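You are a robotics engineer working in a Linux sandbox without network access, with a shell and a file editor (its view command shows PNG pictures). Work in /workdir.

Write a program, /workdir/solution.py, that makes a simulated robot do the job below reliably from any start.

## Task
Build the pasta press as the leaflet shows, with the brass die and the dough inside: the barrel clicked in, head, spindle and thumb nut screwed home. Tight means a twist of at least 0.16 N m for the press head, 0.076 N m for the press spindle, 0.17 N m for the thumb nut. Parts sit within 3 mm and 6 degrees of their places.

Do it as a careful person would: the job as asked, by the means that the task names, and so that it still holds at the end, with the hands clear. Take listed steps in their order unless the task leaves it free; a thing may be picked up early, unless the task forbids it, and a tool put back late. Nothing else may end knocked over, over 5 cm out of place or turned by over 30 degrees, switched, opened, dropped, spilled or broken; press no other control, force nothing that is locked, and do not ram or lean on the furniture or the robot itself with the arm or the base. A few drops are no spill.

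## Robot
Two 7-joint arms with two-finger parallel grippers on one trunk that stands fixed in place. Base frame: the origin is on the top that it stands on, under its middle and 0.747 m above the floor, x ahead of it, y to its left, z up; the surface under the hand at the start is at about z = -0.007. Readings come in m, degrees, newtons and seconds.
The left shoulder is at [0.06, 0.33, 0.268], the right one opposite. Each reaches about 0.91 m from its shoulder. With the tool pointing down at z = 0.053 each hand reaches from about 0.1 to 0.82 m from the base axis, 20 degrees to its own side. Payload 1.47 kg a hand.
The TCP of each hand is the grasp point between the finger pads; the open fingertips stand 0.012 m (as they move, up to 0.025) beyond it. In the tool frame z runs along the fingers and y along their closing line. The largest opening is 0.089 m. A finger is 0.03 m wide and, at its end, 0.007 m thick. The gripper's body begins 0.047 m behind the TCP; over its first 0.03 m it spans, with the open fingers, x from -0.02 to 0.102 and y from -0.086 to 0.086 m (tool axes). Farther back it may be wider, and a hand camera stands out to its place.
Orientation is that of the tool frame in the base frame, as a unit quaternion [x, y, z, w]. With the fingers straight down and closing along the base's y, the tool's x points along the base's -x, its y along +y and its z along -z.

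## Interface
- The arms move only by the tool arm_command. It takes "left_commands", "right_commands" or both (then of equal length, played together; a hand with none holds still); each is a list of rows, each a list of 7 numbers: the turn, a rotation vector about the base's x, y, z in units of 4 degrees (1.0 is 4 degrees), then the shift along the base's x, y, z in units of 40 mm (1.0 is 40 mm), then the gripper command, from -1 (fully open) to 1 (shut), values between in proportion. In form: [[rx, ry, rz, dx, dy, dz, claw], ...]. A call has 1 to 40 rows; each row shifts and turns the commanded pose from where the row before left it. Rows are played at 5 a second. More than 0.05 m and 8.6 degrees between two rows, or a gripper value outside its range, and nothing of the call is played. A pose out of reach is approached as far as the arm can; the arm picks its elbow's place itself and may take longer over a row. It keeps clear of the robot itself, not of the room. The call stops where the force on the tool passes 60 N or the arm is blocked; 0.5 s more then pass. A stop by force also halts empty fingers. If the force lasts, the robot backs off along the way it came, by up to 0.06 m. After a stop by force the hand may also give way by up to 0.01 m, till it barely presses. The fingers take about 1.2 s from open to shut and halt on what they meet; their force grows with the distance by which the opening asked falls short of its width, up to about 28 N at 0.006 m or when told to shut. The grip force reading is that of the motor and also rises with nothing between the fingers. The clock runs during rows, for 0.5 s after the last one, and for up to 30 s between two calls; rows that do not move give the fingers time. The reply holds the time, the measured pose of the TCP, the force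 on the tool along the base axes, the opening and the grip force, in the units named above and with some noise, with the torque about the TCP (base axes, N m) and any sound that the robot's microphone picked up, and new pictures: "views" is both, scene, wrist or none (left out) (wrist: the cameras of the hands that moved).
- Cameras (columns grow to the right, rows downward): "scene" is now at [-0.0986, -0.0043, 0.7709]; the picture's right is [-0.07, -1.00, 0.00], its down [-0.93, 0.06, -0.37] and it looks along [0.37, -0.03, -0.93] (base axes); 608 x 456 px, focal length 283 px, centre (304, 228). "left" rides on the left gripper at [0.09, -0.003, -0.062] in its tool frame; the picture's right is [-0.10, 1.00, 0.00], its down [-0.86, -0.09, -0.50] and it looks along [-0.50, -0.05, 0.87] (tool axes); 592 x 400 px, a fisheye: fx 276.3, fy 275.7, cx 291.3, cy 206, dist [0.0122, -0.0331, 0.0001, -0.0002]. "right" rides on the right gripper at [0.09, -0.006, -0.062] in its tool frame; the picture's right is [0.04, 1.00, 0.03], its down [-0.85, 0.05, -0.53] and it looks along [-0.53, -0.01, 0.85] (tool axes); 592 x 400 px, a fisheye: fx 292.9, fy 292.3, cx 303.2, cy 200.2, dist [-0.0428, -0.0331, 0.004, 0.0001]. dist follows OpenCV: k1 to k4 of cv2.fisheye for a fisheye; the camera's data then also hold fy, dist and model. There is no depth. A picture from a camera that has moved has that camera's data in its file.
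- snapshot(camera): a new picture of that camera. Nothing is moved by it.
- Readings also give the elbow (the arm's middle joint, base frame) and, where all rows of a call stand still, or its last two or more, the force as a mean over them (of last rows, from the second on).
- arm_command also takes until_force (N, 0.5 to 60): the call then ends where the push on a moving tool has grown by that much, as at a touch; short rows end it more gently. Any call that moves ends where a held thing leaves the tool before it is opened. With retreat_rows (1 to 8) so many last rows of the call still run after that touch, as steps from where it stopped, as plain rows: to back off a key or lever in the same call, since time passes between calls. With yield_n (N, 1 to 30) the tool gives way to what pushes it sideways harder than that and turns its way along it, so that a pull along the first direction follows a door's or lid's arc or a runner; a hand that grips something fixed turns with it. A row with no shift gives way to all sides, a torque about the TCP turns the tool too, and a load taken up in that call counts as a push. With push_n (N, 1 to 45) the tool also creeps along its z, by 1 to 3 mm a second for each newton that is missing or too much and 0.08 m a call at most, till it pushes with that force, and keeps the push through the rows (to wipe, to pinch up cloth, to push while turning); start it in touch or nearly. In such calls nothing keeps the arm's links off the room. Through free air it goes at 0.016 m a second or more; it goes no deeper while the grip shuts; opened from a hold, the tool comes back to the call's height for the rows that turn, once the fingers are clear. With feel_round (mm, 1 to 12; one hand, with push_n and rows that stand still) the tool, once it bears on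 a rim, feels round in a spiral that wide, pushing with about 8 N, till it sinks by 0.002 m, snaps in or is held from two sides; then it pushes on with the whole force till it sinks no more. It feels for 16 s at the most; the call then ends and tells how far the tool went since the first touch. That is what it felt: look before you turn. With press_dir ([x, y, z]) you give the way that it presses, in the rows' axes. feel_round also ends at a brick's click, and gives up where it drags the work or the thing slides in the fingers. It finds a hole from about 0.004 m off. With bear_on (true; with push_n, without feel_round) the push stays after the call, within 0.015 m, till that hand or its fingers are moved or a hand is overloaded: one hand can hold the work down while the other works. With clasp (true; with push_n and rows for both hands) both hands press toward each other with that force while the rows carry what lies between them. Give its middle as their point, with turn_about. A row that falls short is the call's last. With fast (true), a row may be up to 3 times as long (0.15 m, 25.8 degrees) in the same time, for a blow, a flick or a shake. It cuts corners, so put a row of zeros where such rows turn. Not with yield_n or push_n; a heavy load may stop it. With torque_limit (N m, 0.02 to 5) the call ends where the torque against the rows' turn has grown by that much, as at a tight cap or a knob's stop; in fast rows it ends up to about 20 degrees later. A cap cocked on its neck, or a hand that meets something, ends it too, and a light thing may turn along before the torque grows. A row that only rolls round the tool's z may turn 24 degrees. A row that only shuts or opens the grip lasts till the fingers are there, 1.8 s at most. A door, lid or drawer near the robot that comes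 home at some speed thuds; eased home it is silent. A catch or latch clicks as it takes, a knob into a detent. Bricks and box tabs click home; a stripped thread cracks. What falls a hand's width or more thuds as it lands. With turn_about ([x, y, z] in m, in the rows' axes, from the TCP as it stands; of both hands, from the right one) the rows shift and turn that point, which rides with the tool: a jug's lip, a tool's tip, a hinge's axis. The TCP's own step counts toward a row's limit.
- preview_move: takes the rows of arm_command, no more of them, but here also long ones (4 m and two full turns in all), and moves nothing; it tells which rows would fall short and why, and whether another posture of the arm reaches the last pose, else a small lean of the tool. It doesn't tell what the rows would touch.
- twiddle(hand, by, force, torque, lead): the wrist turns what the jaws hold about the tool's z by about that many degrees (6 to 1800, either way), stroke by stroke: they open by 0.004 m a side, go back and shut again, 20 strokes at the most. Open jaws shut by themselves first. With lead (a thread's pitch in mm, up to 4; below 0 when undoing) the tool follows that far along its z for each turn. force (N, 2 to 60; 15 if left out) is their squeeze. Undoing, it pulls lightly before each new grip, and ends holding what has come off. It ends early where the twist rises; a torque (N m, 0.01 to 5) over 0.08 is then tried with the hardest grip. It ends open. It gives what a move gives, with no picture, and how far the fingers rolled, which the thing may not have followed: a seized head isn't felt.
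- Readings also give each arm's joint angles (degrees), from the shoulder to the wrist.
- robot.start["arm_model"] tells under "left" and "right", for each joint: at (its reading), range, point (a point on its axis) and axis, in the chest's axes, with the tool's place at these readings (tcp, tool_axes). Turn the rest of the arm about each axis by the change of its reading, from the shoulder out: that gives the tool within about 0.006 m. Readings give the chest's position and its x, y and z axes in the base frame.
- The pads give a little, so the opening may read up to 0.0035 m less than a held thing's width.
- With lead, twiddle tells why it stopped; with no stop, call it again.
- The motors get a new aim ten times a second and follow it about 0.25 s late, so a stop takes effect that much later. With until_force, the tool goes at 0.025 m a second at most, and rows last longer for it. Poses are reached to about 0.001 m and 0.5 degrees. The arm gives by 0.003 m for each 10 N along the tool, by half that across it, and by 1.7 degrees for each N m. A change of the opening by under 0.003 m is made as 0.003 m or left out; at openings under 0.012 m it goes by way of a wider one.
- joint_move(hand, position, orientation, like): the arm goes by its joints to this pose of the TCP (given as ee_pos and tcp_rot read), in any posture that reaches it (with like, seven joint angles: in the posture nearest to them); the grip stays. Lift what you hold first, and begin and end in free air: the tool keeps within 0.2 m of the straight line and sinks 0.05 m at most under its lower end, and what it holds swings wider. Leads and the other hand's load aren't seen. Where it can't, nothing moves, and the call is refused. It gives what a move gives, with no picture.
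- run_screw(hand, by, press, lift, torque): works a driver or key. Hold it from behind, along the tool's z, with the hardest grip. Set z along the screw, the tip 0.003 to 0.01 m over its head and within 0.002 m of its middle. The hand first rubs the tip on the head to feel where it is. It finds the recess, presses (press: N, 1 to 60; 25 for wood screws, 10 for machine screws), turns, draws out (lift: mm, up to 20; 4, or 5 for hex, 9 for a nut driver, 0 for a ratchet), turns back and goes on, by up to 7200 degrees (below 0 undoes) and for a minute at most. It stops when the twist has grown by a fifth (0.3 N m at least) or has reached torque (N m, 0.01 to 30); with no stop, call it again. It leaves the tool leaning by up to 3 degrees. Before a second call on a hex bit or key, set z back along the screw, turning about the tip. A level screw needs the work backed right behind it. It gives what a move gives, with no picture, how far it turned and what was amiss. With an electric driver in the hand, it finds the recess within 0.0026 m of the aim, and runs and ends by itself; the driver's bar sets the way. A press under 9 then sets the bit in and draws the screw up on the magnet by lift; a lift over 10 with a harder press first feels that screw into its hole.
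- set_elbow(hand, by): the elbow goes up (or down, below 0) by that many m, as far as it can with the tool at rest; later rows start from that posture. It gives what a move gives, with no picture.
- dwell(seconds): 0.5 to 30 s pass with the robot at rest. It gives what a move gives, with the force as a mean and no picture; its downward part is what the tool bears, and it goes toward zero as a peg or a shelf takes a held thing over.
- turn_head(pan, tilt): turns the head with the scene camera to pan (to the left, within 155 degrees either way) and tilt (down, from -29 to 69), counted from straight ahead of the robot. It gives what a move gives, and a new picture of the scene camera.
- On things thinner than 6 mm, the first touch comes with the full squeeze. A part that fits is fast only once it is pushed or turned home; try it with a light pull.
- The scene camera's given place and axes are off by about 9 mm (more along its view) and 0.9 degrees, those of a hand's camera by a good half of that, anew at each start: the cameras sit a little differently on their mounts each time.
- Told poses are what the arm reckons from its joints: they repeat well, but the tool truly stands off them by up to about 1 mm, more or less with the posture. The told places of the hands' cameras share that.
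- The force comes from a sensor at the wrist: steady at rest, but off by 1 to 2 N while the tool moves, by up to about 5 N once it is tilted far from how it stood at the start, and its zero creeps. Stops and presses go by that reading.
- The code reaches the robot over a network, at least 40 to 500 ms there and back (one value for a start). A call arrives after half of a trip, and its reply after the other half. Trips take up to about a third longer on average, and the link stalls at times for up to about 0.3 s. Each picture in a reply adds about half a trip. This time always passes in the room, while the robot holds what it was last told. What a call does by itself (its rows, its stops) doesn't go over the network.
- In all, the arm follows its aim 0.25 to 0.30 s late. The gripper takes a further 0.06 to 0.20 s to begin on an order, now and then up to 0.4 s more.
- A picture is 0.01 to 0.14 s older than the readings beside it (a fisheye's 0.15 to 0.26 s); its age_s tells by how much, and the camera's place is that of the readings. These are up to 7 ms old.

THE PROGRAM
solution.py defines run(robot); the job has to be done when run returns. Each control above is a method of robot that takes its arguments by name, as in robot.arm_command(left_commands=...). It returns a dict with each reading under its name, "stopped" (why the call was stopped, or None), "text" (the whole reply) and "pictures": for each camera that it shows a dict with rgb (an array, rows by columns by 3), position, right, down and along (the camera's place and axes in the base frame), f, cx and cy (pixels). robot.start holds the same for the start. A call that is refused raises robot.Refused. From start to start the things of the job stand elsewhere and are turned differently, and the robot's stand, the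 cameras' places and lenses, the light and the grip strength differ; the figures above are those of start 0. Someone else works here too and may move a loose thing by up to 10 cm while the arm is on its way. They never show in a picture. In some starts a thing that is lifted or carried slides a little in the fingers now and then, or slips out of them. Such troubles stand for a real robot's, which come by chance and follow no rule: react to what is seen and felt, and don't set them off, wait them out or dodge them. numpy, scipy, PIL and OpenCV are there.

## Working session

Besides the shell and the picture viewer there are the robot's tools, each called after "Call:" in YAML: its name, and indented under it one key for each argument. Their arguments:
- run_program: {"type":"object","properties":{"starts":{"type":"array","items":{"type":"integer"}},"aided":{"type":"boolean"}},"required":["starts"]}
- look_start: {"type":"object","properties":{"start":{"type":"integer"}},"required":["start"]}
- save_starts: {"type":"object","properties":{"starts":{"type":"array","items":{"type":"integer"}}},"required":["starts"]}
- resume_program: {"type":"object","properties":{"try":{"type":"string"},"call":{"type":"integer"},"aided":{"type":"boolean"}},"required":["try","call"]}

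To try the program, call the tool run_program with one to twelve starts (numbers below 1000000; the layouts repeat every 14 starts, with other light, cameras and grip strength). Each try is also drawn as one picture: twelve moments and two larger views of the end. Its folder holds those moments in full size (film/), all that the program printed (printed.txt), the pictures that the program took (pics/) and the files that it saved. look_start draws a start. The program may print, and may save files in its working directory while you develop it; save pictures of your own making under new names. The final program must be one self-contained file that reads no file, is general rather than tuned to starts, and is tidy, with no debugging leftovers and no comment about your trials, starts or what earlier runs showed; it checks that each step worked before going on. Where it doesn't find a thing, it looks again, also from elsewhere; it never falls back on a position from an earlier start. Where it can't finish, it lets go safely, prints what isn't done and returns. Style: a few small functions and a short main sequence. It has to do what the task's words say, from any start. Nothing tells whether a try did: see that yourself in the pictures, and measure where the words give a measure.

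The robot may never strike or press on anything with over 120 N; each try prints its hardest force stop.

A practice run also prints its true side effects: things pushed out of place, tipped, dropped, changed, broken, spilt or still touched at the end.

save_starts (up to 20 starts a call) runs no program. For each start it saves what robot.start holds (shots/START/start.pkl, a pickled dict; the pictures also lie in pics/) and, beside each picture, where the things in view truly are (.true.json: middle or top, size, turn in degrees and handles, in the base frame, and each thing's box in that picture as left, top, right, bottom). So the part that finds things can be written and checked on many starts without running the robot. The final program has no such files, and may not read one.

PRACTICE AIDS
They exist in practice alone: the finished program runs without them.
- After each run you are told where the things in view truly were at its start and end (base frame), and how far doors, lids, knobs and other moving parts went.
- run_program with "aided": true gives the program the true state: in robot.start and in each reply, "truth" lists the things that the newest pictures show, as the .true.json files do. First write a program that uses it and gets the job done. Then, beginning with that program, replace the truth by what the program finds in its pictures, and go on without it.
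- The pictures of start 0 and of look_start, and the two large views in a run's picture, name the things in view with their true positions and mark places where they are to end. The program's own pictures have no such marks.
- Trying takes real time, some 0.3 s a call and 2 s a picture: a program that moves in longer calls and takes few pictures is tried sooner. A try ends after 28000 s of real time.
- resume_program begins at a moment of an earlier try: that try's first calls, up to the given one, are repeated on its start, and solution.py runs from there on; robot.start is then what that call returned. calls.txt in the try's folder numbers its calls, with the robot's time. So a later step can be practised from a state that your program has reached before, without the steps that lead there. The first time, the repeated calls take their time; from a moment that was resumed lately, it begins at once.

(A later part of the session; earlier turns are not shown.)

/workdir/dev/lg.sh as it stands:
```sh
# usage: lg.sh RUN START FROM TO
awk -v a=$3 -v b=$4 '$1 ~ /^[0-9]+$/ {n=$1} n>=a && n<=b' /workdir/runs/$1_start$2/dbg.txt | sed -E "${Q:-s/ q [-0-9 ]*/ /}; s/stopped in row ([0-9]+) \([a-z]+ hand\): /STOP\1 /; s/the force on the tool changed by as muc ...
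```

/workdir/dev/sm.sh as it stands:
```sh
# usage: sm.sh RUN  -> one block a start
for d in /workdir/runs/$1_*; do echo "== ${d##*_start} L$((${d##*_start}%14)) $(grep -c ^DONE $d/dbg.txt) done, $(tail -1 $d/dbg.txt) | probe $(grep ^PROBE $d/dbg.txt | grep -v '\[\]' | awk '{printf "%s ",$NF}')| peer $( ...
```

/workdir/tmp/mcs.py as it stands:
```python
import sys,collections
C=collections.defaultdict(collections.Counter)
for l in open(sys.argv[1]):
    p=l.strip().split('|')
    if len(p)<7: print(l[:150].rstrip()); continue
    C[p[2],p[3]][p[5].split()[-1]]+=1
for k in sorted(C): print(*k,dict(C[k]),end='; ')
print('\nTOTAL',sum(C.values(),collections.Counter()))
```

Call:
run_program:
  starts: [1002,1005,111,200,201,202,203,204,205,206,207,208]
  aided: true

```text
start 1002: the program ran to its end; ended at 2196 s after 809 calls; force stops 0; side effects: none; picture: runs/044_start1002/film.png
truly, at the start (base frame, m): brass die middle [0.032, 0.186, 0.003], turned -112.0 degrees; pasta dough middle [0.378, 0.098, 0.012], turned -89.0 degrees; press piston middle [0.1, 0.208, 0.005], turned -108.0 degrees; press crank middle [0.06, -0.117, 0.018], turned -70.0 degrees; press barrel middle [0.206, 0.084, 0.039], turned -74.0 degrees; press head middle [0.141, -0.179, 0.009], turned -108.0 degrees; press spindle middle [0.318, -0.166, 0.052], turned -109.0 degrees; thumb nut middle [0.229, -0.271, 0.002], turned -110.0 degrees; pasta press leaflet middle [0.513, 0.024, 0.127], turned -97.0 degrees; dowel middle [0.316, 0.392, 0.016], turned 173.0 degrees; dowel middle [0.271, 0.397, 0.016], turned 173.0 degrees; dowel middle [0.226, 0.402, 0.016], turned 173.0 degrees; dowel rest middle [0.247, 0.4, 0.005], turned -97.0 degrees; dowel middle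 [0.181, 0.407, 0.016], turned 173.0 degrees; rack knob middle [0.2, 0.561, 0.014], turned -97.0 degrees; spindle block middle [0.318, -0.166, 0.011], turned -109.0 degrees
truly, at the end (base frame, m): press crank middle [0.217, -0.012, 0.259], turned 49.0 degrees; press barrel middle [0.191, -0.042, 0.125], turned -97.0 degrees; press head middle [0.191, -0.042, 0.169], turned 105.0 degrees; press spindle middle [0.191, -0.042, 0.21], turned -129.0 degrees; thumb nut middle [0.191, -0.042, 0.256], turned 164.0 degrees; dowel middle [0.316, 0.392, 0.016], turned 173.0 degrees; dowel middle [0.271, 0.397, 0.016], turned 173.0 degrees; dowel middle [0.226, 0.402, 0.016], turned 173.0 degrees; dowel rest middle [0.247, 0.4, 0.005], turned -97.0 degrees; dowel middle [0.181, 0.407, 0.016], turned 173.0 degrees; rack knob middle [0.2, 0.561, 0.014], turned -97.0 degrees; pasta press leaflet middle [0.513, 0.024, 0.127], turned -97.0 degrees; spindle block middle [0.318, -0.166, 0.011], turned -109.0 degrees; steel die middle [0.097, 0.1, 0.003], turned -77.0 degrees
barrel: it slipped out of the fingers
barrel: it has to be set down and taken anew
barrel: it did not go in
crank: the fingers did not take it
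The pasta press is built.

start 1005: the program ran to its end; ended at 1596 s after 636 calls; force stops 0; side effects: none; picture: runs/044_start1005/film.png
truly, at the start (base frame, m): brass die middle [0.023, 0.209, 0.003], turned -121.0 degrees; pasta dough middle [0.206, 0.1, 0.012], turned -114.0 degrees; press piston middle [0.256, 0.238, 0.005], turned -71.0 degrees; press crank middle [0.071, -0.135, 0.018], turned -88.0 degrees; press barrel middle [0.322, 0.034, 0.038], turned -24.0 degrees; press head middle [0.135, -0.008, 0.009], turned -85.0 degrees; press spindle middle [0.185, -0.147, 0.05], turned -62.0 degrees; thumb nut middle [0.326, -0.18, 0.003], turned -111.0 degrees; pasta press leaflet middle [0.476, 0.081, 0.125], turned -88.0 degrees; dowel middle [0.259, 0.445, 0.017], turned -177.0 degrees; dowel middle [0.213, 0.442, 0.017], turned -177.0 degrees; spindle block middle [0.185, -0.147, 0.011], turned -62.0 degrees; dowel rest middle [0.189, 0.441, 0.006], turned -87.0 degrees; dowel middle [0.165, 0.44, 0.017], turned 3.0 degrees; drying rack leaflet middle [0.457, 0.75, 0.125], turned -87.0 degrees; dowel middle [0.121, 0.437, 0.017], turned -177.0 degrees
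truly, at the end (base frame, m): press crank middle [0.227, 0.028, 0.249], turned 58.0 degrees; press barrel middle [0.207, -0.004, 0.12], turned -87.0 degrees; press head middle [0.207, -0.004, 0.163], turned -75.0 degrees; press spindle middle [0.207, -0.004, 0.202], turned 61.0 degrees; thumb nut middle [0.207, -0.004, 0.246], turned -84.0 degrees; dowel middle [0.259, 0.445, 0.017], turned -177.0 degrees; dowel middle [0.213, 0.442, 0.017], turned -177.0 degrees; dowel middle [0.165, 0.44, 0.017], turned 3.0 degrees; pasta press leaflet middle [0.476, 0.081, 0.125], turned -88.0 degrees; dowel rest middle [0.189, 0.441, 0.006], turned -87.0 degrees; dowel middle [0.121, 0.437, 0.017], turned -177.0 degrees; spindle block middle [0.184, -0.147, 0.011], turned -62.0 degrees; steel die middle [0.091, 0.12, 0.003], turned -67.0 degrees
crank: it has to be set down and taken anew
thumb nut: it slipped out of the fingers
The pasta press is built.

start 111: the program ran to its end; ended at 967 s after 404 calls; force stops 0; side effects: none; picture: runs/044_start111/film.png
truly, at the start (base frame, m): brass die middle [0.177, -0.073, -0.001], turned -77.0 degrees; pasta dough middle [0.258, -0.152, 0.008], turned -80.0 degrees; press piston middle [0.091, -0.159, 0.001], turned -66.0 degrees; press crank middle [0.054, -0.484, 0.014], turned -89.0 degrees; press barrel middle [0.227, -0.243, 0.034], turned -55.0 degrees; press head middle [0.187, -0.507, 0.005], turned -62.0 degrees; press spindle middle [0.285, -0.456, 0.047], turned -107.0 degrees; thumb nut middle [0.156, -0.607, -0.001], turned -75.0 degrees; sieve disk middle [0.182, -0.81, 0.002], turned -84.0 degrees; dowel middle [0.225, 0.094, 0.012], turned 6.0 degrees; mill paddle middle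 [0.319, -0.781, 0.04], turned -54.0 degrees; cross bar middle [0.084, -0.981, 0.0], turned 6.0 degrees; dowel middle [0.182, 0.09, 0.012], turned 6.0 degrees; pasta press leaflet middle [0.485, -0.391, 0.135], turned -73.0 degrees
truly, at the end (base frame, m): brass die middle [0.229, 0.362, -0.001], turned -48.0 degrees; pasta dough middle [0.258, -0.152, 0.008], turned -80.0 degrees; press piston middle [0.091, -0.159, 0.001], turned -66.0 degrees; press crank middle [0.054, -0.484, 0.014], turned -89.0 degrees; press barrel middle [0.204, -0.355, 0.118], turned -84.0 degrees; press head middle [0.187, -0.507, 0.005], turned -62.0 degrees; press spindle middle [0.285, -0.456, 0.047], turned -107.0 degrees; thumb nut middle [0.156, -0.607, -0.001], turned -75.0 degrees; drying rack leaflet middle [0.413, 0.411, 0.135], turned -84.0 degrees; dowel middle [0.218, 0.093, 0.012], turned 6.0 degrees; spindle block middle [0.285, -0.456, 0.007], turned -107.0 degrees; rack knob middle [0.081, 0.235, 0.008], turned -84.0 degrees; pasta press leaflet middle [0.485, -0.391, 0.135], turned -73.0 degrees; dowel middle [0.175, 0.089, 0.012], turned 6.0 degrees; steel die middle [0.081, -0.238, -0.001], turned -64.0 degrees
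brass die: it slipped out of the fingers
brass die: it is not seen in the barrel
brass die: it is not seen in the barrel
Stopped, as the brass die could not be fitted. Not fitted: brass die, dough, piston, head, spindle, crank, thumb nut

start 200: the program ran to its end; ended at 1942 s after 1023 calls; force stops 0; side effects: none; picture: runs/044_start200/film.png
truly, at the start (base frame, m): brass die middle [0.231, 0.067, -0.002], turned -105.0 degrees; pasta dough middle [0.312, 0.098, 0.006], turned -121.0 degrees; press piston middle [0.187, 0.231, -0.001], turned -68.0 degrees; press crank middle [0.075, -0.216, 0.011], turned -62.0 degrees; press barrel middle [0.118, 0.014, 0.03], turned -71.0 degrees; press head middle [0.17, -0.175, 0.003], turned -121.0 degrees; press spindle middle [0.263, -0.205, 0.041], turned -119.0 degrees; thumb nut middle [0.078, -0.135, -0.003], turned -117.0 degrees; pasta press leaflet middle [0.445, -0.149, 0.126], turned -97.0 degrees; dowel middle [0.301, 0.411, 0.011], turned -4.0 degrees; dowel middle [0.257, 0.414, 0.011], turned -4.0 degrees; spindle block middle [0.263, -0.205, 0.005], turned -119.0 degrees; dowel rest middle [0.236, 0.415, 0.0], turned -94.0 degrees; dowel middle [0.213, 0.417, 0.011], turned -4.0 degrees; dowel middle [0.169, 0.419, 0.011], turned -4.0 degrees; steel die middle [0.1, 0.108, -0.002], turned -74.0 degrees
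truly, at the end (base frame, m): press crank middle [0.213, -0.065, 0.223], turned -75.0 degrees; press barrel middle [0.203, -0.029, 0.106], turned -94.0 degrees; press head middle [0.203, -0.029, 0.146], turned 47.0 degrees; press spindle middle [0.203, -0.029, 0.182], turned -165.0 degrees; thumb nut middle [0.171, 0.087, 0.002], turned 133.0 degrees; steel die middle [0.1, 0.108, -0.002], turned -74.0 degrees; dowel middle [0.213, 0.417, 0.011], turned -4.0 degrees; dowel middle [0.257, 0.414, 0.011], turned -4.0 degrees; dowel middle [0.169, 0.419, 0.011], turned -4.0 degrees; dowel rest middle [0.236, 0.415, 0.0], turned -94.0 degrees; dowel middle [0.301, 0.411, 0.011], turned -4.0 degrees; pasta press leaflet middle [0.445, -0.149, 0.126], turned -97.0 degrees; spindle block middle [0.263, -0.205, 0.005], turned -119.0 degrees; rack head middle [0.057, 0.522, 0.003], turned -4.0 degrees; rack knob middle [0.181, 0.574, 0.008], turned -94.0 degrees
piston: it has to be set down and taken anew
thumb nut: no hand gets there
thumb nut: no hand gets there
thumb nut: no hand gets there
Stopped, as the thumb nut could not be fitted. Not fitted: thumb nut

start 201: the program ran to its end; ended at 2791 s after 1109 calls; force stops 0; side effects: none; picture: runs/044_start201/film.png
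truly, at the start (base frame, m): brass die middle [0.465, 0.124, -0.001], turned 56.0 degrees; pasta dough middle [0.229, 0.347, 0.008], turned 25.0 degrees; press piston middle [0.334, 0.263, 0.001], turned 33.0 degrees; press crank middle [0.624, 0.312, 0.014], turned 82.0 degrees; press barrel middle [0.369, 0.428, 0.035], turned 64.0 degrees; press head middle [0.593, 0.473, 0.005], turned 47.0 degrees; press spindle middle [0.556, 0.563, 0.048], turned 40.0 degrees; thumb nut middle [0.64, 0.589, -0.002], turned 52.0 degrees; pasta press leaflet middle [0.294, 0.642, 0.127], turned 47.0 degrees; spindle block middle [0.556, 0.563, 0.007], turned 40.0 degrees
truly, at the end (base frame, m): press crank middle [0.526, 0.413, 0.256], turned 30.0 degrees; press barrel middle [0.492, 0.392, 0.121], turned 48.0 degrees; press head middle [0.492, 0.392, 0.166], turned -79.0 degrees; press spindle middle [0.492, 0.393, 0.206], turned -148.0 degrees; thumb nut middle [0.492, 0.393, 0.253], turned -16.0 degrees; rack head middle [0.263, -0.128, 0.003], turned 138.0 degrees; spindle block middle [0.556, 0.563, 0.007], turned 40.0 degrees; steel die middle [0.486, 0.223, -0.001], turned 68.0 degrees
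head: it slipped out of the fingers
head: it has to be set down and taken anew
head: it has to be set down and taken anew
crank: it has to be set down and taken anew
crank: it has to be set down and taken anew
crank: no hand gets there
The pasta press is built.

start 202: the program ran to its end; ended at 2833 s after 1174 calls; force stops 4, the hardest at 96 N; side effects: none; picture: runs/044_start202/film.png
truly, at the start (base frame, m): brass die middle [0.037, -0.125, -0.001], turned -64.0 degrees; pasta dough middle [0.227, -0.145, 0.008], turned -83.0 degrees; press piston middle [0.124, -0.107, 0.001], turned -115.0 degrees; press crank middle [0.105, -0.57, 0.014], turned -64.0 degrees; press barrel middle [0.169, -0.229, 0.035], turned -57.0 degrees; press head middle [0.164, -0.456, 0.005], turned -107.0 degrees; press spindle middle [0.258, -0.459, 0.048], turned -103.0 degrees; thumb nut middle [0.283, -0.559, -0.002], turned -79.0 degrees; sieve disk middle [0.178, -0.81, 0.002], turned -84.0 degrees; mill paddle middle [0.316, -0.78, 0.037], turned -54.0 degrees; cross bar middle [0.082, -0.982, 0.0], turned 6.0 degrees; pasta press leaflet middle [0.466, -0.331, 0.12], turned -94.0 degrees; dowel middle [0.222, 0.095, 0.013], turned 6.0 degrees; blue crock middle [0.279, -0.99, 0.038], turned -84.0 degrees; dowel middle [0.174, 0.09, 0.013], turned 6.0 degrees; spindle block middle [0.258, -0.459, 0.007], turned -103.0 degrees
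truly, at the end (base frame, m): pasta dough middle [0.195, -0.354, 0.114], turned 140.0 degrees; press piston middle [0.196, -0.355, 0.144], turned 154.0 degrees; press crank middle [0.104, -0.604, -0.001], turned 177.0 degrees; press barrel middle [0.196, -0.355, 0.12], turned -84.0 degrees; press head middle [0.196, -0.355, 0.164], turned -99.0 degrees; press spindle middle [0.196, -0.355, 0.205], turned 107.0 degrees; thumb nut middle [0.283, -0.559, -0.002], turned -79.0 degrees; drying rack leaflet middle [0.4, 0.413, 0.12], turned -84.0 degrees; rack knob middle [0.07, 0.234, 0.01], turned -84.0 degrees; dowel middle [0.222, 0.095, 0.013], turned 6.0 degrees; dowel middle [0.174, 0.09, 0.013], turned 6.0 degrees; dowel middle [0.127, 0.085, 0.013], turned 6.0 degrees; spindle block middle [0.258, -0.459, 0.007], turned -103.0 degrees; dowel rest middle [0.152, 0.087, 0.001], turned -84.0 degrees; pasta press leaflet middle [0.466, -0.331, 0.12], turned -94.0 degrees; dowel middle [0.079, 0.079, 0.013], turned 6.0 degrees
dough: no hand gets there
dough: it has to be set down and taken anew
dough: it has to be set down and taken anew
crank: it is not seen in its place
crank: it is not seen in its place
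crank: it is not seen in its place
Stopped, as the crank could not be fitted. Not fitted: crank, thumb nut

start 203: the program ran to its end; ended at 1144 s after 433 calls; force stops 0; side effects: pp barrel is still touched; picture: runs/044_start203/film.png
truly, at the start (base frame, m): brass die middle [0.064, 0.191, 0.006], turned -107.0 degrees; pasta dough middle [0.304, 0.184, 0.015], turned -104.0 degrees; press piston middle [0.182, 0.203, 0.008], turned -74.0 degrees; press crank middle [0.012, -0.116, 0.021], turned -76.0 degrees; press barrel middle [0.224, 0.068, 0.042], turned -79.0 degrees; press head middle [0.152, -0.168, 0.012], turned -85.0 degrees; press spindle middle [0.291, -0.196, 0.055], turned -84.0 degrees; thumb nut middle [0.212, -0.234, 0.005], turned -94.0 degrees; pasta press leaflet middle [0.481, 0.017, 0.126], turned -92.0 degrees; spindle block middle [0.291, -0.196, 0.014], turned -84.0 degrees; dowel middle [0.274, 0.423, 0.019], turned -179.0 degrees; dowel middle [0.23, 0.422, 0.019], turned -179.0 degrees; dowel middle [0.183, 0.421, 0.019], turned 1.0 degrees; dowel rest middle [0.206, 0.422, 0.008], turned -89.0 degrees; dowel middle [0.14, 0.421, 0.019], turned -179.0 degrees; steel die middle [0.095, 0.105, 0.006], turned -69.0 degrees
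truly, at the end (base frame, m): brass die middle [0.064, 0.191, 0.006], turned -107.0 degrees; pasta dough middle [0.304, 0.184, 0.015], turned -104.0 degrees; press piston middle [0.182, 0.203, 0.008], turned -74.0 degrees; press crank middle [0.012, -0.116, 0.021], turned -76.0 degrees; press barrel middle [0.335, -0.33, 0.3], turned -157.0 degrees; press head middle [0.152, -0.168, 0.012], turned -85.0 degrees; press spindle middle [0.291, -0.196, 0.055], turned -84.0 degrees; thumb nut middle [0.212, -0.234, 0.005], turned -94.0 degrees; mill paddle middle [0.282, -0.457, 0.046], turned -59.0 degrees; spindle block middle [0.291, -0.196, 0.014], turned -84.0 degrees; sieve disk middle [0.142, -0.474, 0.009], turned -89.0 degrees; pasta press leaflet middle [0.481, 0.017, 0.126], turned -92.0 degrees; steel die middle [0.095, 0.105, 0.006], turned -69.0 degrees
barrel: the fingers did not take it
barrel: the fingers did not take it
barrel: the fingers did not take it
Stopped, as the barrel could not be fitted. Not fitted: barrel, brass die, dough, piston, head, spindle, crank, thumb nut

start 204: the program ran to its end; ended at 2595 s after 1029 calls; force stops 0; side effects: none; picture: runs/044_start204/film.png
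truly, at the start (base frame, m): brass die middle [0.032, 0.186, 0.003], turned -112.0 degrees; pasta dough middle [0.378, 0.098, 0.012], turned -89.0 degrees; press piston middle [0.1, 0.208, 0.005], turned -108.0 degrees; press crank middle [0.06, -0.117, 0.018], turned -70.0 degrees; press barrel middle [0.206, 0.084, 0.039], turned -74.0 degrees; press head middle [0.141, -0.179, 0.009], turned -108.0 degrees; press spindle middle [0.318, -0.166, 0.052], turned -109.0 degrees; thumb nut middle [0.229, -0.271, 0.002], turned -110.0 degrees; pasta press leaflet middle [0.513, 0.024, 0.127], turned -97.0 degrees; spindle block middle [0.318, -0.166, 0.011], turned -109.0 degrees; dowel middle [0.316, 0.392, 0.016], turned 173.0 degrees; dowel middle [0.271, 0.397, 0.016], turned 173.0 degrees; dowel middle [0.226, 0.402, 0.016], turned 173.0 degrees; dowel rest middle [0.247, 0.4, 0.005], turned -97.0 degrees; dowel middle [0.181, 0.407, 0.016], turned 173.0 degrees; drying rack leaflet middle [0.563, 0.661, 0.127], turned -97.0 degrees
truly, at the end (base frame, m): press crank middle [0.184, -0.08, 0.259], turned -101.0 degrees; press barrel middle [0.191, -0.042, 0.125], turned -96.0 degrees; press head middle [0.191, -0.042, 0.169], turned 106.0 degrees; press spindle middle [0.191, -0.042, 0.21], turned 172.0 degrees; thumb nut middle [0.191, -0.042, 0.256], turned -154.0 degrees; spindle block middle [0.318, -0.166, 0.011], turned -109.0 degrees; mill paddle middle [0.212, -0.482, 0.042], turned -67.0 degrees; steel die middle [0.097, 0.1, 0.003], turned -77.0 degrees
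piston: it slipped out of the fingers
crank: it has to be set down and taken anew
thumb nut: it slipped out of the fingers
thumb nut: it has to be set down and taken anew
The pasta press is built.

start 205: the program ran to its end; ended at 2498 s after 1142 calls; force stops 0; side effects: none; picture: runs/044_start205/film.png
truly, at the start (base frame, m): brass die middle [0.06, 0.193, 0.005], turned -76.0 degrees; pasta dough middle [0.227, 0.108, 0.014], turned -94.0 degrees; press piston middle [0.167, 0.13, 0.007], turned -127.0 degrees; press crank middle [0.117, -0.186, 0.02], turned -92.0 degrees; press barrel middle [0.101, 0.028, 0.04], turned -78.0 degrees; press head middle [0.092, -0.071, 0.011], turned -77.0 degrees; press spindle middle [0.256, -0.161, 0.053], turned -64.0 degrees; thumb nut middle [0.171, -0.273, 0.004], turned -81.0 degrees; pasta press leaflet middle [0.454, -0.008, 0.139], turned -86.0 degrees; spindle block middle [0.256, -0.161, 0.013], turned -64.0 degrees; dowel middle [0.281, 0.433, 0.018], turned 180.0 degrees; dowel middle [0.236, 0.433, 0.018], turned 180.0 degrees; dowel middle [0.192, 0.433, 0.018], turned 180.0 degrees; steel die middle [0.097, 0.119, 0.005], turned -70.0 degrees
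truly, at the end (base frame, m): 
brass die: it slipped out of the fingers
brass die: it slipped out of the fingers
head: it has to be set down and taken anew
thumb nut: no hand gets there
thumb nut: no hand gets there
thumb nut: no hand gets there
Stopped, as the thumb nut could not be fitted. Not fitted: thumb nut

start 206: the program ran to its end; ended at 2004 s after 734 calls; force stops 0; side effects: none; picture: runs/044_start206/film.png
truly, at the start (base frame, m): brass die middle [0.494, 0.088, 0.001], turned 40.0 degrees; pasta dough middle [0.348, 0.266, 0.011], turned 32.0 degrees; press piston middle [0.427, 0.154, 0.003], turned 15.0 degrees; press crank middle [0.757, 0.372, 0.017], turned 44.0 degrees; press barrel middle [0.425, 0.308, 0.038], turned 55.0 degrees; press head middle [0.626, 0.29, 0.007], turned 6.0 degrees; press spindle middle [0.629, 0.437, 0.052], turned 73.0 degrees; thumb nut middle [0.666, 0.517, 0.0], turned 14.0 degrees; pasta press leaflet middle [0.394, 0.597, 0.12], turned 62.0 degrees; rack head middle [0.262, -0.148, 0.005], turned 134.0 degrees; spindle block middle [0.629, 0.437, 0.01], turned 73.0 degrees; steel die middle [0.508, 0.187, 0.001], turned 64.0 degrees
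truly, at the end (base frame, m): press crank middle [0.53, 0.396, 0.267], turned 84.0 degrees; press barrel middle [0.526, 0.356, 0.127], turned 44.0 degrees; press head middle [0.526, 0.356, 0.173], turned 164.0 degrees; press spindle middle [0.526, 0.356, 0.215], turned 175.0 degrees; thumb nut middle [0.526, 0.356, 0.264], turned 28.0 degrees; rack head middle [0.262, -0.148, 0.005], turned 134.0 degrees; spindle block middle [0.629, 0.437, 0.01], turned 73.0 degrees; pasta press leaflet middle [0.394, 0.597, 0.12], turned 62.0 degrees; steel die middle [0.508, 0.187, 0.001], turned 64.0 degrees; rack knob middle [0.136, -0.104, 0.011], turned 44.0 degrees
The pasta press is built.

start 207: the program ran to its end; ended at 1256 s after 726 calls; force stops 0; side effects: none; picture: runs/044_start207/film.png
truly, at the start (base frame, m): brass die middle [0.023, 0.209, 0.003], turned -121.0 degrees; pasta dough middle [0.206, 0.1, 0.012], turned -114.0 degrees; press piston middle [0.256, 0.238, 0.005], turned -71.0 degrees; press crank middle [0.071, -0.135, 0.018], turned -88.0 degrees; press barrel middle [0.322, 0.034, 0.038], turned -24.0 degrees; press head middle [0.135, -0.008, 0.009], turned -85.0 degrees; press spindle middle [0.185, -0.147, 0.05], turned -62.0 degrees; thumb nut middle [0.326, -0.18, 0.003], turned -111.0 degrees; pasta press leaflet middle [0.476, 0.081, 0.125], turned -88.0 degrees; dowel middle [0.259, 0.445, 0.017], turned -177.0 degrees; dowel middle [0.213, 0.442, 0.017], turned -177.0 degrees; dowel rest middle [0.189, 0.441, 0.006], turned -87.0 degrees; dowel middle [0.165, 0.44, 0.017], turned 3.0 degrees; dowel middle [0.121, 0.437, 0.017], turned -177.0 degrees
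truly, at the end (base frame, m): pasta dough middle [0.206, -0.004, 0.114], turned 119.0 degrees; press piston middle [0.171, 0.2, 0.013], turned 90.0 degrees; press crank middle [0.071, -0.135, 0.018], turned -88.0 degrees; press barrel middle [0.207, -0.004, 0.12], turned 93.0 degrees; press head middle [0.135, -0.008, 0.009], turned -85.0 degrees; press spindle middle [0.185, -0.147, 0.05], turned -62.0 degrees; thumb nut middle [0.327, -0.18, 0.003], turned -111.0 degrees; steel die middle [0.091, 0.12, 0.003], turned -67.0 degrees; dowel middle [0.121, 0.437, 0.017], turned -177.0 degrees; dowel middle [0.165, 0.44, 0.017], turned 3.0 degrees; dowel middle [0.213, 0.442, 0.017], turned -177.0 degrees; dowel rest middle [0.189, 0.441, 0.006], turned -87.0 degrees; mill paddle middle [0.3, -0.434, 0.044], turned -57.0 degrees; dowel middle [0.259, 0.445, 0.017], turned -177.0 degrees; spindle block middle [0.185, -0.147, 0.011], turned -62.0 degrees; pasta press leaflet middle [0.476, 0.081, 0.125], turned -88.0 degrees
barrel: no hand gets there
barrel: it has to be set down and taken anew
piston: no hand gets there
piston: no hand gets there
piston: no hand gets there
Stopped, as the piston could not be fitted. Not fitted: piston, head, spindle, crank, thumb nut

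start 208: the program ran to its end; ended at 2024 s after 741 calls; force stops 0; side effects: none; picture: runs/044_start208/film.png
truly, at the start (base frame, m): brass die middle [0.397, 0.121, 0.0], turned 34.0 degrees; pasta dough middle [0.317, 0.375, 0.009], turned 63.0 degrees; press piston middle [0.348, 0.309, 0.002], turned 27.0 degrees; press crank middle [0.636, 0.44, 0.015], turned 22.0 degrees; press barrel middle [0.51, 0.279, 0.036], turned 68.0 degrees; press head middle [0.554, 0.487, 0.006], turned 30.0 degrees; press spindle middle [0.515, 0.562, 0.048], turned 48.0 degrees; thumb nut middle [0.467, 0.52, -0.001], turned 53.0 degrees; pasta press leaflet middle [0.344, 0.629, 0.128], turned 41.0 degrees; steel die middle [0.438, 0.218, 0.0], turned 67.0 degrees; spindle block middle [0.515, 0.562, 0.008], turned 48.0 degrees; rack head middle [0.208, -0.129, 0.003], turned 137.0 degrees
truly, at the end (base frame, m): press crank middle [0.417, 0.363, 0.253], turned -142.0 degrees; press barrel middle [0.447, 0.387, 0.12], turned 47.0 degrees; press head middle [0.447, 0.387, 0.164], turned -163.0 degrees; press spindle middle [0.447, 0.387, 0.204], turned 41.0 degrees; thumb nut middle [0.447, 0.387, 0.25], turned -117.0 degrees; rack head middle [0.208, -0.129, 0.003], turned 137.0 degrees; pasta press leaflet middle [0.344, 0.629, 0.128], turned 41.0 degrees; spindle block middle [0.516, 0.562, 0.008], turned 48.0 degrees; steel die middle [0.438, 0.218, 0.0], turned 67.0 degrees
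The pasta press is built.
```

```bash
cd /workdir; python tmp/mcs.py tmp/mcl1.txt | tail -1; grep -v ' ok|' tmp/mcl1.txt | head -20; W=130 sh dev/sm.sh 044 'TROUBLE' | grep -v -e SLID -e 'set down' | cut -c1-130
```

```text
TOTAL Counter({'ok': 560})
== 1002 L8 8 done, real 4113 cpu 779 | probe 0.6 -0.2 20.8 -0.1 -0.1 0.1 | peer 0.03 0.40 0.18 0.04 | 0.47 0.57 | rubs 6
161 convey/hop/swing l t360 (204.0 33.7 152.5 h-34.8 t0.4) F -0.3 0.4 -0.2 w15.9 1.8 heard: thud stopped (left hand): the held thi
PRINT barrel: it slipped out of the fingers call 161
   TROUBLE in enter it did not go in call 319 TRUE 179 -31 z134..224 yaw -109 tilt 2
PRINT barrel: it did not go in call 319
   TROUBLE in fetch the fingers did not take it call 661 TRUE 60 -117 z-6..41 yaw -70 tilt 0
PRINT crank: the fingers did not take it call 661
PRINT The pasta press is built. call 808
== 1005 L11 8 done, real 2234 cpu 264 | probe -0.7 0.2 -0.3 0.5 -0.4 -0.3 | peer -0.03 0.31 0.13 0.01 | 0.54 0.60 | rubs 0
532 convey/hop/move r t1217 (322.6 -135.5 168.9 h148.8 t-0.4) F -0.3 -0.3 -0.7 w0.0 12.9 heard: thud stopped in row 8 (right hand)
PRINT thumb nut: it slipped out of the fingers call 532
PRINT The pasta press is built. call 635
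== 111 L13 1 done, real 2034 cpu 368 | probe 0.9 -0.2 | peer 0.02 0.02 0.02 | | rubs 0
142 convey/travel/swing r t308 (226.4 -333.5 322.6 h-9.4 t-0.6) F -0.1 0.7 -0.7 w0.0 16.7 like -10 -65 0 142 0 103 13  heard: thud
PRINT brass die: it slipped out of the fingers call 142
PRINT brass die: it is not seen in the barrel call 270
PRINT brass die: it is not seen in the barrel call 401
   TROUBLE in install the brass die could not be fitted call 403 TRUE 229 362 z-9..7 yaw -48 tilt 0
PRINT Stopped, as the brass die could not be fitted. Not fitted: brass die, dough, piston, head, spindle, crank, thumb nut call 40
== 200 L4 7 done, real 2394 cpu 249 | probe 0.3 0.2 0.4 0.2 0.3 | peer 0.05 0.45 0.22 0.07 | 0.48 0.56 | rubs 1
PRINT topple failed barrel no hand gets there
PRINT toppled piston (200.0 97.0 6.5 h-49.8 t-86.0) 340
PRINT rub piston (200.3 98.9 20.8 h-135.3 t-0.2) by [20.  34.6] call 369
PRINT toppled head (326.9 98.3 14.5 h-92.3 t86.0) 513
PRINT rub head (312.3 98.4 34.3 h179.2 t0.5) by [40.  0.] call 540
PRINT toppled thumb nut (161.8 84.4 1.3 h136.4 t-86.0) 755
861 survey/grip/rest l t1799 (340.5 331.0 320.2 h0.1 t-0.3) F -0.25 2.55 0.19 w89.3 0.0 the right wrist leant on something, up to 
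PRINT thumb nut: no hand gets there call 905
907 free_hand/let_go/move r t1839 (196.2 118.0 120.8 h-135.6 t-53.7) F -0.2 0.3 0.2 w88.8 0.1 the right wrist leant on something, 
   TROUBLE in free_hand the right arm fell short call 907 TRUE 78 -135 z-10..4 yaw -117 tilt 0
   TROUBLE in free_hand the right arm fell short call 910 TRUE 78 -135 z-10..4 yaw -117 tilt 0
   TROUBLE in free_hand the right arm fell short call 913 TRUE 78 -135 z-10..4 yaw -117 tilt 0
PRINT thumb nut: no hand gets there call 958
   TROUBLE in free_hand the right arm fell short call 961 TRUE 78 -135 z-10..4 yaw -117 tilt 0
   TROUBLE in free_hand the right arm fell short call 964 TRUE 78 -135 z-10..4 yaw -117 tilt 0
   TROUBLE in free_hand the right arm fell short call 967 TRUE 78 -135 z-10..4 yaw -117 tilt 0
PRINT thumb nut: no hand gets there call 1012
   TROUBLE in free_hand the right arm fell short call 1015 TRUE 78 -135 z-10..4 yaw -117 tilt 0
   TROUBLE in free_hand the right arm fell short call 1018 TRUE 78 -135 z-10..4 yaw -117 tilt 0
   TROUBLE in free_hand the right arm fell short call 1021 TRUE 78 -135 z-10..4 yaw -117 tilt 0
   TROUBLE in install the thumb nut could not be fitted call 1021 TRUE 78 -135 z-10..4 yaw -117 tilt 0
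PRINT Stopped, as the thumb nut could not be fitted. Not fitted: thumb nut call 1021
== 201 L5 8 done, real 4456 cpu 880 | probe 0.3 -0.1 -0.2 -0.3 -0.1 -0.3 | peer 0.01 0.41 0.19 0.04 | 0.48 0.62 | rubs 0
PRINT toppled brass die (399.4 202.7 9.1 h-158.7 t86.0) 147
PRINT rub brass die (401.9 182.7 24.9 h-89.6 t8.0) by [-20.  -34.6] call 173
PRINT toppled dough (478.8 138.3 8.2 h136.5 t86.0) 316
PRINT rub dough (472.4 131.8 23.5 h46.5 t-0.2) by [-20.  -34.6] call 343
PRINT head: it slipped out of the fingers call 470
PRINT topple failed spindle no hand gets there
PRINT topple failed crank it slipped out of the fingers
971 travel/rise/move l t2349 (251.3 275.1 56.8 h43.8 t8.2) F 0.7 0.1 -1.4 w23.2 28.5 the left forearm leant on something, up to 26
972 travel/rise/move l t2351 (246.6 274.6 58.4 h43.5 t9.0) F 0.2 -0.1 -1.5 w23.2 27.9 the left forearm leant on something, up to 5
973 travel/rise/move l t2352 (246.8 273.8 74.3 h43.5 t8.9) F 0.3 -0.1 -1.5 w23.2 27.6 the left forearm leant on something, up to 2
974 travel/rise/move l t2353 (242.8 273.7 77.1 h43.4 t9.8) F 0.1 0.3 -1.4 w23.2 28.3 the left forearm leant on something, up to 55
   TROUBLE in enter no hand gets there call 974 TRUE 283 306 z25..72 yaw 44 tilt 0
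PRINT crank: no hand gets there call 974
975 travel/rise/move l t2362 (238.6 273.7 79.1 h43.3 t10.6) F 0.4 0.1 -1.5 w22.9 27.7 the left forearm leant on something, up to 5
976 travel/rise/move l t2364 (233.4 273.3 79.3 h43.3 t11.7) F 0.1 0.5 -1.7 w22.9 27.7 the left forearm leant on something, up to 5
977 travel/rise/move l t2367 (227.7 274.0 81.1 h43.3 t12.9) F 0.1 0.1 -1.5 w22.9 27.8 the left forearm leant on something, up to 6
978 travel/rise/move l t2369 (223.4 274.2 83.9 h43.3 t13.9) F -0.1 0.6 -1.6 w22.9 27.9 the left forearm leant on something, up to 
979 travel/rise/move l t2374 (220.7 274.6 121.6 h43.2 t14.3) F 0.1 0.0 -1.3 w22.9 28.3 the left forearm leant on something, up to 
980 travel/rise/move l t2377 (220.6 275.4 319.4 h43.2 t14.3) F 0.02 0.31 -1.13 w22.9 28.4 the left forearm leant on something, up 
PRINT The pasta press is built. call 1107
== 202 L6 6 done, real 4977 cpu 1544 | probe 0.5 -0.1 22.2 0.6 0.9 | peer 0.01 0.39 0.18 0.04 | 0.41 0.16 0.15 0.15 | rubs 4
PRINT topple failed brass die no hand gets there
PRINT toppled dough (168.2 -193.7 8.1 h-90.7 t86.0) 224
   TROUBLE in probe no hand gets there call 291 TRUE 227 -145 z-10..26 yaw -83 tilt 0
PRINT dough: no hand gets there call 291
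PRINT toppled spindle (247.2 -127.7 -0.7 h93.4 t86.0) 604
PRINT rub spindle (176.5 -132.0 16.2 h-5.3 t8.0) by [-40.   0.] call 632
PRINT toppled crank (133.3 -605.7 79.7 h0.9 t-86.0) 757
PRINT crank: it is not seen in its place call 907
PRINT crank: it is not seen in its place call 1037
PRINT crank: it is not seen in its place call 1171
   TROUBLE in install the crank could not be fitted call 1173 TRUE 104 -604 z-41..40 yaw 177 tilt 158
PRINT Stopped, as the crank could not be fitted. Not fitted: crank, thumb nut call 1173
== 203 L7 0 done, real 3986 cpu 1028 | probe | peer | | rubs 0
PRINT topple failed barrel the hand met something on its way down
   TROUBLE in free_hand the hand met something on its way down call 175 TRUE 224 68 z-3..86 yaw -79 tilt 0
PRINT barrel: the fingers did not take it call 259
PRINT barrel: the fingers did not take it call 344
PRINT barrel: the fingers did not take it call 430
   TROUBLE in install the barrel could not be fitted call 432 TRUE 335 -330 z247..353 yaw -157 tilt 14
PRINT Stopped, as the barrel could not be fitted. Not fitted: barrel, brass die, dough, piston, head, spindle, crank, thumb nut ca
== 204 L8 8 done, real 4101 cpu 729 | probe -0.1 0.1 -0.7 0.4 0.6 -0.1 | peer -0.00 0.45 0.22 0.04 | 0.49 0.59 | rubs 2
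PRINT topple failed brass die it slipped out of the fingers
PRINT topple failed dough no hand gets there
389 convey/hop/move l t837 (122.0 160.1 136.8 h-56.5 t23.5) F 0.3 0.3 0.6 w0.0 8.5 heard: thud stopped in row 6 (left hand): the h
PRINT piston: it slipped out of the fingers call 389
PRINT toppled spindle (309.0 99.2 3.5 h67.8 t-86.0) 561
PRINT rub spindle (239.1 91.2 19.9 h2.7 t0.3) by [34.6 20. ] call 588
710 lower/creep/feel r t1697 (272.2 71.8 71.9 h-0.2 t-54.4) F 1.2 1.1 3.0 w0.0 15.3 heard: thud stopped in row 13 (right hand): th
PRINT topple failed crank it slipped out of the fingers
PRINT thumb nut: it slipped out of the fingers call 870
PRINT The pasta press is built. call 1028
== 205 L9 7 done, real 2982 cpu 342 | probe 13.1 -0.4 0.1 0.0 0.9 | peer 0.05 0.38 0.17 0.05 | 0.40 0.51 | rubs 1
PRINT topple failed barrel no hand gets there
PRINT brass die: it slipped out of the fingers call 248
PRINT brass die: it slipped out of the fingers call 318
PRINT toppled piston (156.2 106.1 15.5 h-134.5 t-86.0) 477
PRINT rub piston (175.8 121.2 31.9 h-134.1 t-0.2) by [34.6 20. ] call 504
PRINT toppled head (128.7 148.8 23.0 h-93.4 t-86.0) 607
PRINT rub head (142.8 133.9 48.4 h-0.5 t-0.3) by [40.  0.] call 637
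PRINT toppled thumb nut (131.4 74.5 8.5 h145.6 t-86.0) 909
PRINT thumb nut: no hand gets there call 1023
   TROUBLE in free_hand the right arm fell short call 1026 TRUE 171 -273 z-4..12 yaw -81 tilt 0
   TROUBLE in free_hand the right arm fell short call 1029 TRUE 171 -273 z-4..12 yaw -81 tilt 0
   TROUBLE in free_hand the right arm fell short call 1032 TRUE 171 -273 z-4..12 yaw -81 tilt 0
PRINT thumb nut: no hand gets there call 1077
   TROUBLE in free_hand the right arm fell short call 1080 TRUE 171 -273 z-4..12 yaw -81 tilt 0
   TROUBLE in free_hand the right arm fell short call 1083 TRUE 171 -273 z-4..12 yaw -81 tilt 0
   TROUBLE in free_hand the right arm fell short call 1086 TRUE 171 -273 z-4..12 yaw -81 tilt 0
PRINT thumb nut: no hand gets there call 1131
   TROUBLE in free_hand the right arm fell short call 1134 TRUE 171 -273 z-4..12 yaw -81 tilt 0
   TROUBLE in free_hand the right arm fell short call 1137 TRUE 171 -273 z-4..12 yaw -81 tilt 0
   TROUBLE in free_hand the right arm fell short call 1140 TRUE 171 -273 z-4..12 yaw -81 tilt 0
   TROUBLE in install the thumb nut could not be fitted call 1140 TRUE 171 -273 z-4..12 yaw -81 tilt 0
PRINT Stopped, as the thumb nut could not be fitted. Not fitted: thumb nut call 1140
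== 206 L10 8 done, real 2599 cpu 290 | probe 0.0 0.3 0.5 0.2 -0.1 0.0 | peer 0.15 0.49 0.25 0.05 | 0.48 0.56 | rubs 2
PRINT topple failed barrel no hand gets there
200 let_go/grip/rest l t502 (526.3 356.0 177.8 h-6.0 t-0.1) F -0.07 0.19 -0.78 w52.8 0.0 heard: thud
PRINT toppled piston (421.4 188.6 12.1 h-173.1 t86.0) 280
PRINT rub piston (424.9 166.0 28.4 h-89.8 t0.4) by [-40.   0.] call 309
352 convey/travel/swing l t831 (490.9 291.7 333.6 h-29.5 t-37.2) F -0.1 0.3 -1.3 w38.4 27.1 like -17 25 -1 58 0 97 52  the left fo
PRINT toppled head (335.3 278.0 21.4 h40.2 t86.0) 401
PRINT rub head (344.5 267.1 47.5 h-46.2 t-0.1) by [ 20.  -34.6] call 429
PRINT topple failed thumb nut no hand gets there
PRINT The pasta press is built. call 733
== 207 L11 3 done, real 2019 cpu 273 | probe 0.6 -0.0 | peer -0.02 0.38 0.15 | | rubs 1
PRINT topple failed barrel the hand met something on its way down
PRINT rub barrel (287.4 -153.3 35.8 h44.7 t0.2) by [-20.  -34.6] call 213
   TROUBLE in fetch no hand gets there call 235 TRUE 262 -195 z-18..53 yaw -45 tilt 90
PRINT barrel: no hand gets there call 235
PRINT toppled piston (182.1 180.8 12.9 h90.7 t86.0) 447
   TROUBLE in probe no hand gets there call 599 TRUE 256 238 z-5..15 yaw -71 tilt 0
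PRINT piston: no hand gets there call 599
   TROUBLE in free_hand the left arm fell short call 602 TRUE 256 238 z-5..15 yaw -71 tilt 0
   TROUBLE in free_hand the left arm fell short call 605 TRUE 256 238 z-5..15 yaw -71 tilt 0
   TROUBLE in free_hand the left arm fell short call 608 TRUE 256 238 z-5..15 yaw -71 tilt 0
   TROUBLE in probe no hand gets there call 657 TRUE 256 238 z-5..15 yaw -71 tilt 0
PRINT piston: no hand gets there call 657
   TROUBLE in free_hand the left arm fell short call 660 TRUE 256 238 z-5..15 yaw -71 tilt 0
   TROUBLE in free_hand the left arm fell short call 663 TRUE 256 238 z-5..15 yaw -71 tilt 0
   TROUBLE in free_hand the left arm fell short call 666 TRUE 256 238 z-5..15 yaw -71 tilt 0
   TROUBLE in probe no hand gets there call 715 TRUE 256 238 z-5..15 yaw -71 tilt 0
PRINT piston: no hand gets there call 715
   TROUBLE in free_hand the left arm fell short call 718 TRUE 256 238 z-5..15 yaw -71 tilt 0
   TROUBLE in free_hand the left arm fell short call 721 TRUE 256 238 z-5..15 yaw -71 tilt 0
   TROUBLE in free_hand the left arm fell short call 724 TRUE 256 238 z-5..15 yaw -71 tilt 0
   TROUBLE in install the piston could not be fitted call 724 TRUE 256 238 z-5..15 yaw -71 tilt 0
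PRINT Stopped, as the piston could not be fitted. Not fitted: piston, head, spindle, crank, thumb nut call 724
== 208 L12 8 done, real 2739 cpu 329 | probe 0.2 -0.2 20.8 0.1 -0.2 0.0 | peer 0.03 0.36 0.21 0.06 | 0.47 0.47 | rubs 1
PRINT toppled brass die (379.1 221.2 10.3 h156.0 t86.0) 151
PRINT rub brass die (361.6 210.5 26.5 h44.7 t0.1) by [-34.6 -20. ] call 179
PRINT topple failed dough no hand gets there
PRINT topple failed spindle no hand gets there
   TROUBLE in free_hand the hand met something on its way down call 463 TRUE 515 562 z-2..99 yaw 48 tilt 0
PRINT topple failed crank no hand gets there
PRINT The pasta press is built. call 740
```

```bash
cd /workdir; W=330 Q=s/zzz// sh dev/lg.sh 044 200 748 760; echo; W=330 Q=s/zzz// sh dev/lg.sh 044 205 905 913; echo;  W=330 Q=s/zzz// sh dev/lg.sh 044 207 443 451
```

```text
748 hop/swing r t1690 (154.3 74.0 180.1 h-174.5 t-50.3) F 0.2 0.1 0.2 w23.5 27.5 q 66 34 0 80 16 113 -131 
749 hop/swing r t1692 (169.6 92.0 180.6 h-135.2 t-53.9) F 0.3 -0.2 0.0 w23.5 27.8 q 66 43 -3 67 19 120 -160 
751 lower/move r t1693 (169.1 91.8 129.6 h-135.0 t-53.9) F 0.24 0.09 -0.74 w23.5 27.7 q 66 45 -2 71 18 114 -161 
752 creep/feel r t1699 (169.0 92.4 7.0 h-134.9 t-53.9) F 0.1 0.29 -0.22 w23.5 27.9 q 66 56 -1 72 17 102 -165 
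753 install/feel r t1701 (169.0 92.0 2.6 h-135.4 t-53.9) F 0.3 0.1 0.8 w23.5 28.2 q 66 57 -1 72 17 101 -165  STOP7 force
754 grip/rest r t1703 (169.0 92.0 2.5 h-135.4 t-53.9) F 0.27 0.21 0.4 w37.5 0.1 q 66 57 -1 72 17 101 -165 
755 let_go/move r t1704 (195.1 118.0 28.5 h-135.2 t-53.9) F 0.25 0.29 0.34 w37.5 0.1 q 64 63 0 56 16 111 -162 
PRINT toppled thumb nut (161.8 84.4 1.3 h136.4 t-86.0) 755
756 grip/rest r t1706 (195.1 117.9 28.4 h-135.5 t-53.9) F 0.16 0.25 0.16 w88.8 0.0 q 64 63 0 56 16 111 -162 
757 rise/move r t1708 (195.4 118.1 120.1 h-135.3 t-53.8) F 0.2 0.1 0.1 w88.8 0.1 q 62 56 1 54 16 120 -159  right hand out of reach, approached as far as the arm can: row 4 (row 4: the arm would meet the other arm; short by 0.026 m and 0.0 degrees)
758 rise/move r t1709 (195.2 118.0 119.9 h-135.5 t-53.9) F 0.1 0.2 0.3 w88.8 0.1 q 62 56 1 54 16 120 -159  right hand out of reach, approached as far as the arm can: row 1 (row 1: the arm would meet the other arm; short by 0.028 m and 0.0 degrees)
759 rise/move r t1710 (195.3 118.0 119.9 h-135.5 t-53.9) F 0.1 0.0 0.3 w88.8 0.0 q 62 56 1 54 16 120 -159  right hand out of reach, approached as far as the arm can: row 1 (row 1: the arm would meet the other arm; short by 0.029 m and 0.0 degrees)
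760 rise/move r t1710 (195.2 118.0 119.9 h-135.5 t-53.9) F -0.1 0.2 0.2 w88.8 0.0 q 62 56 1 54 16 120 -159  right hand out of reach, approached as far as the arm can: row 1 (row 1: the arm would meet the other arm; short by 0.029 m and 0.0 degrees)

905 lower/move r t2229 (139.4 81.2 130.0 h-135.4 t-54.1) F 0.83 0.75 -0.99 w26.9 28.4 q 66 40 0 80 19 110 -160 
906 creep/feel r t2235 (139.1 80.9 13.1 h-134.8 t-54.1) F 0.98 0.79 -0.53 w26.9 27.8 q 67 51 0 81 18 98 -163 
907 install/feel r t2238 (139.0 81.0 7.8 h-135.1 t-54.1) F 0.9 0.7 0.3 w26.9 27.9 q 67 52 0 81 18 98 -164  STOP8 force
908 grip/rest r t2239 (139.0 81.0 7.8 h-135.1 t-54.1) F 0.95 0.83 0.05 w40.8 0.0 q 67 52 0 81 18 98 -164 
909 let_go/move r t2241 (165.0 107.0 34.2 h-134.9 t-54.0) F 0.97 0.89 -0.03 w40.8 0.1 q 65 56 0 68 17 106 -162 
PRINT toppled thumb nut (131.4 74.5 8.5 h145.6 t-86.0) 909
910 grip/rest r t2243 (165.0 107.0 34.1 h-134.9 t-54.0) F 0.93 0.84 -0.12 w88.4 0.2 q 65 56 0 68 17 106 -162 
911 rise/move r t2245 (164.9 107.2 143.8 h-134.9 t-53.9) F 0.9 0.8 -0.2 w88.4 0.1 q 65 47 0 65 18 117 -159  right hand out of reach, approached as far as the arm can: row 4 (row 4: the arm would meet the other arm; short by 0.005 m and 0.0 degrees)
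912 rise/move r t2246 (164.9 107.3 143.4 h-134.9 t-54.0) F 1.0 0.8 -0.1 w88.4 0.0 q 65 48 0 65 18 117 -158  right hand out of reach, approached as far as the arm can: row 1 (row 1: the arm would meet the other arm; short by 0.029 m and 0.0 degrees)
913 rise/move r t2247 (164.9 107.3 143.5 h-134.9 t-54.0) F 1.0 0.9 0.0 w88.4 0.0 q 65 48 0 65 18 117 -158  right hand out of reach, approached as far as the arm can: row 1 (row 1: the arm would meet the other arm; short by 0.029 m and 0.0 degrees)

443 lower/move l t983 (166.1 180.1 131.0 h-0.2 t-53.9) F 0.64 0.15 -1.91 w36.0 28.1 q 118 -48 9 178 -35 84 138 
444 creep/feel l t989 (165.9 180.6 17.9 h0.0 t-53.7) F 0.91 0.19 -1.67 w36.0 27.5 q 103 -5 13 176 -56 57 169 
445 install/feel l t992 (165.9 180.3 8.0 h0.0 t-53.9) F 0.8 0.0 -1.2 w36.0 27.8 q 102 -1 13 175 -60 56 173  STOP12 force
446 grip/rest l t994 (165.9 180.4 8.0 h0.0 t-53.9) F 0.9 0.25 -1.39 w49.6 0.1 q 102 -1 13 175 -60 56 173 
447 let_go/move l t995 (129.6 180.8 34.7 h0.0 t-53.9) F 0.7 0.51 -1.34 w49.6 0.0 q 110 -9 19 174 -41 61 164 
PRINT toppled piston (182.1 180.8 12.9 h90.7 t86.0) 447
448 grip/rest l t997 (129.9 180.1 34.3 h0.0 t-54.3) F 0.8 0.24 -1.45 w88.4 0.1 q 109 -8 19 174 -42 61 165 
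449 rise/move l t1000 (129.8 180.4 177.4 h-0.2 t-54.1) F 0.9 0.2 -1.9 w88.4 0.1 q 171 -52 -32 166 -42 116 163  left hand out of reach, approached as far as the arm can: row 6 (row 6: the arm would meet the robot's body; short by 0.029 m and 0.0 degrees)
450 rise/move l t1001 (130.1 180.6 177.5 h0.0 t-54.3) F 0.7 0.4 -1.8 w88.4 0.0 q 171 -52 -32 166 -42 116 163  left hand out of reach, approached as far as the arm can: row 1 (row 1: the arm would meet the robot's body; short by 0.029 m and 0.0 degrees)
451 rise/move l t1002 (130.1 180.6 177.5 h0.0 t-54.3) F 0.9 0.2 -2.1 w88.4 0.0 q 171 -52 -32 166 -42 116 163  left hand out of reach, approached as far as the arm can: row 1 (row 1: the arm would meet the robot's body; short by 0.028 m and 0.0 degrees)
```

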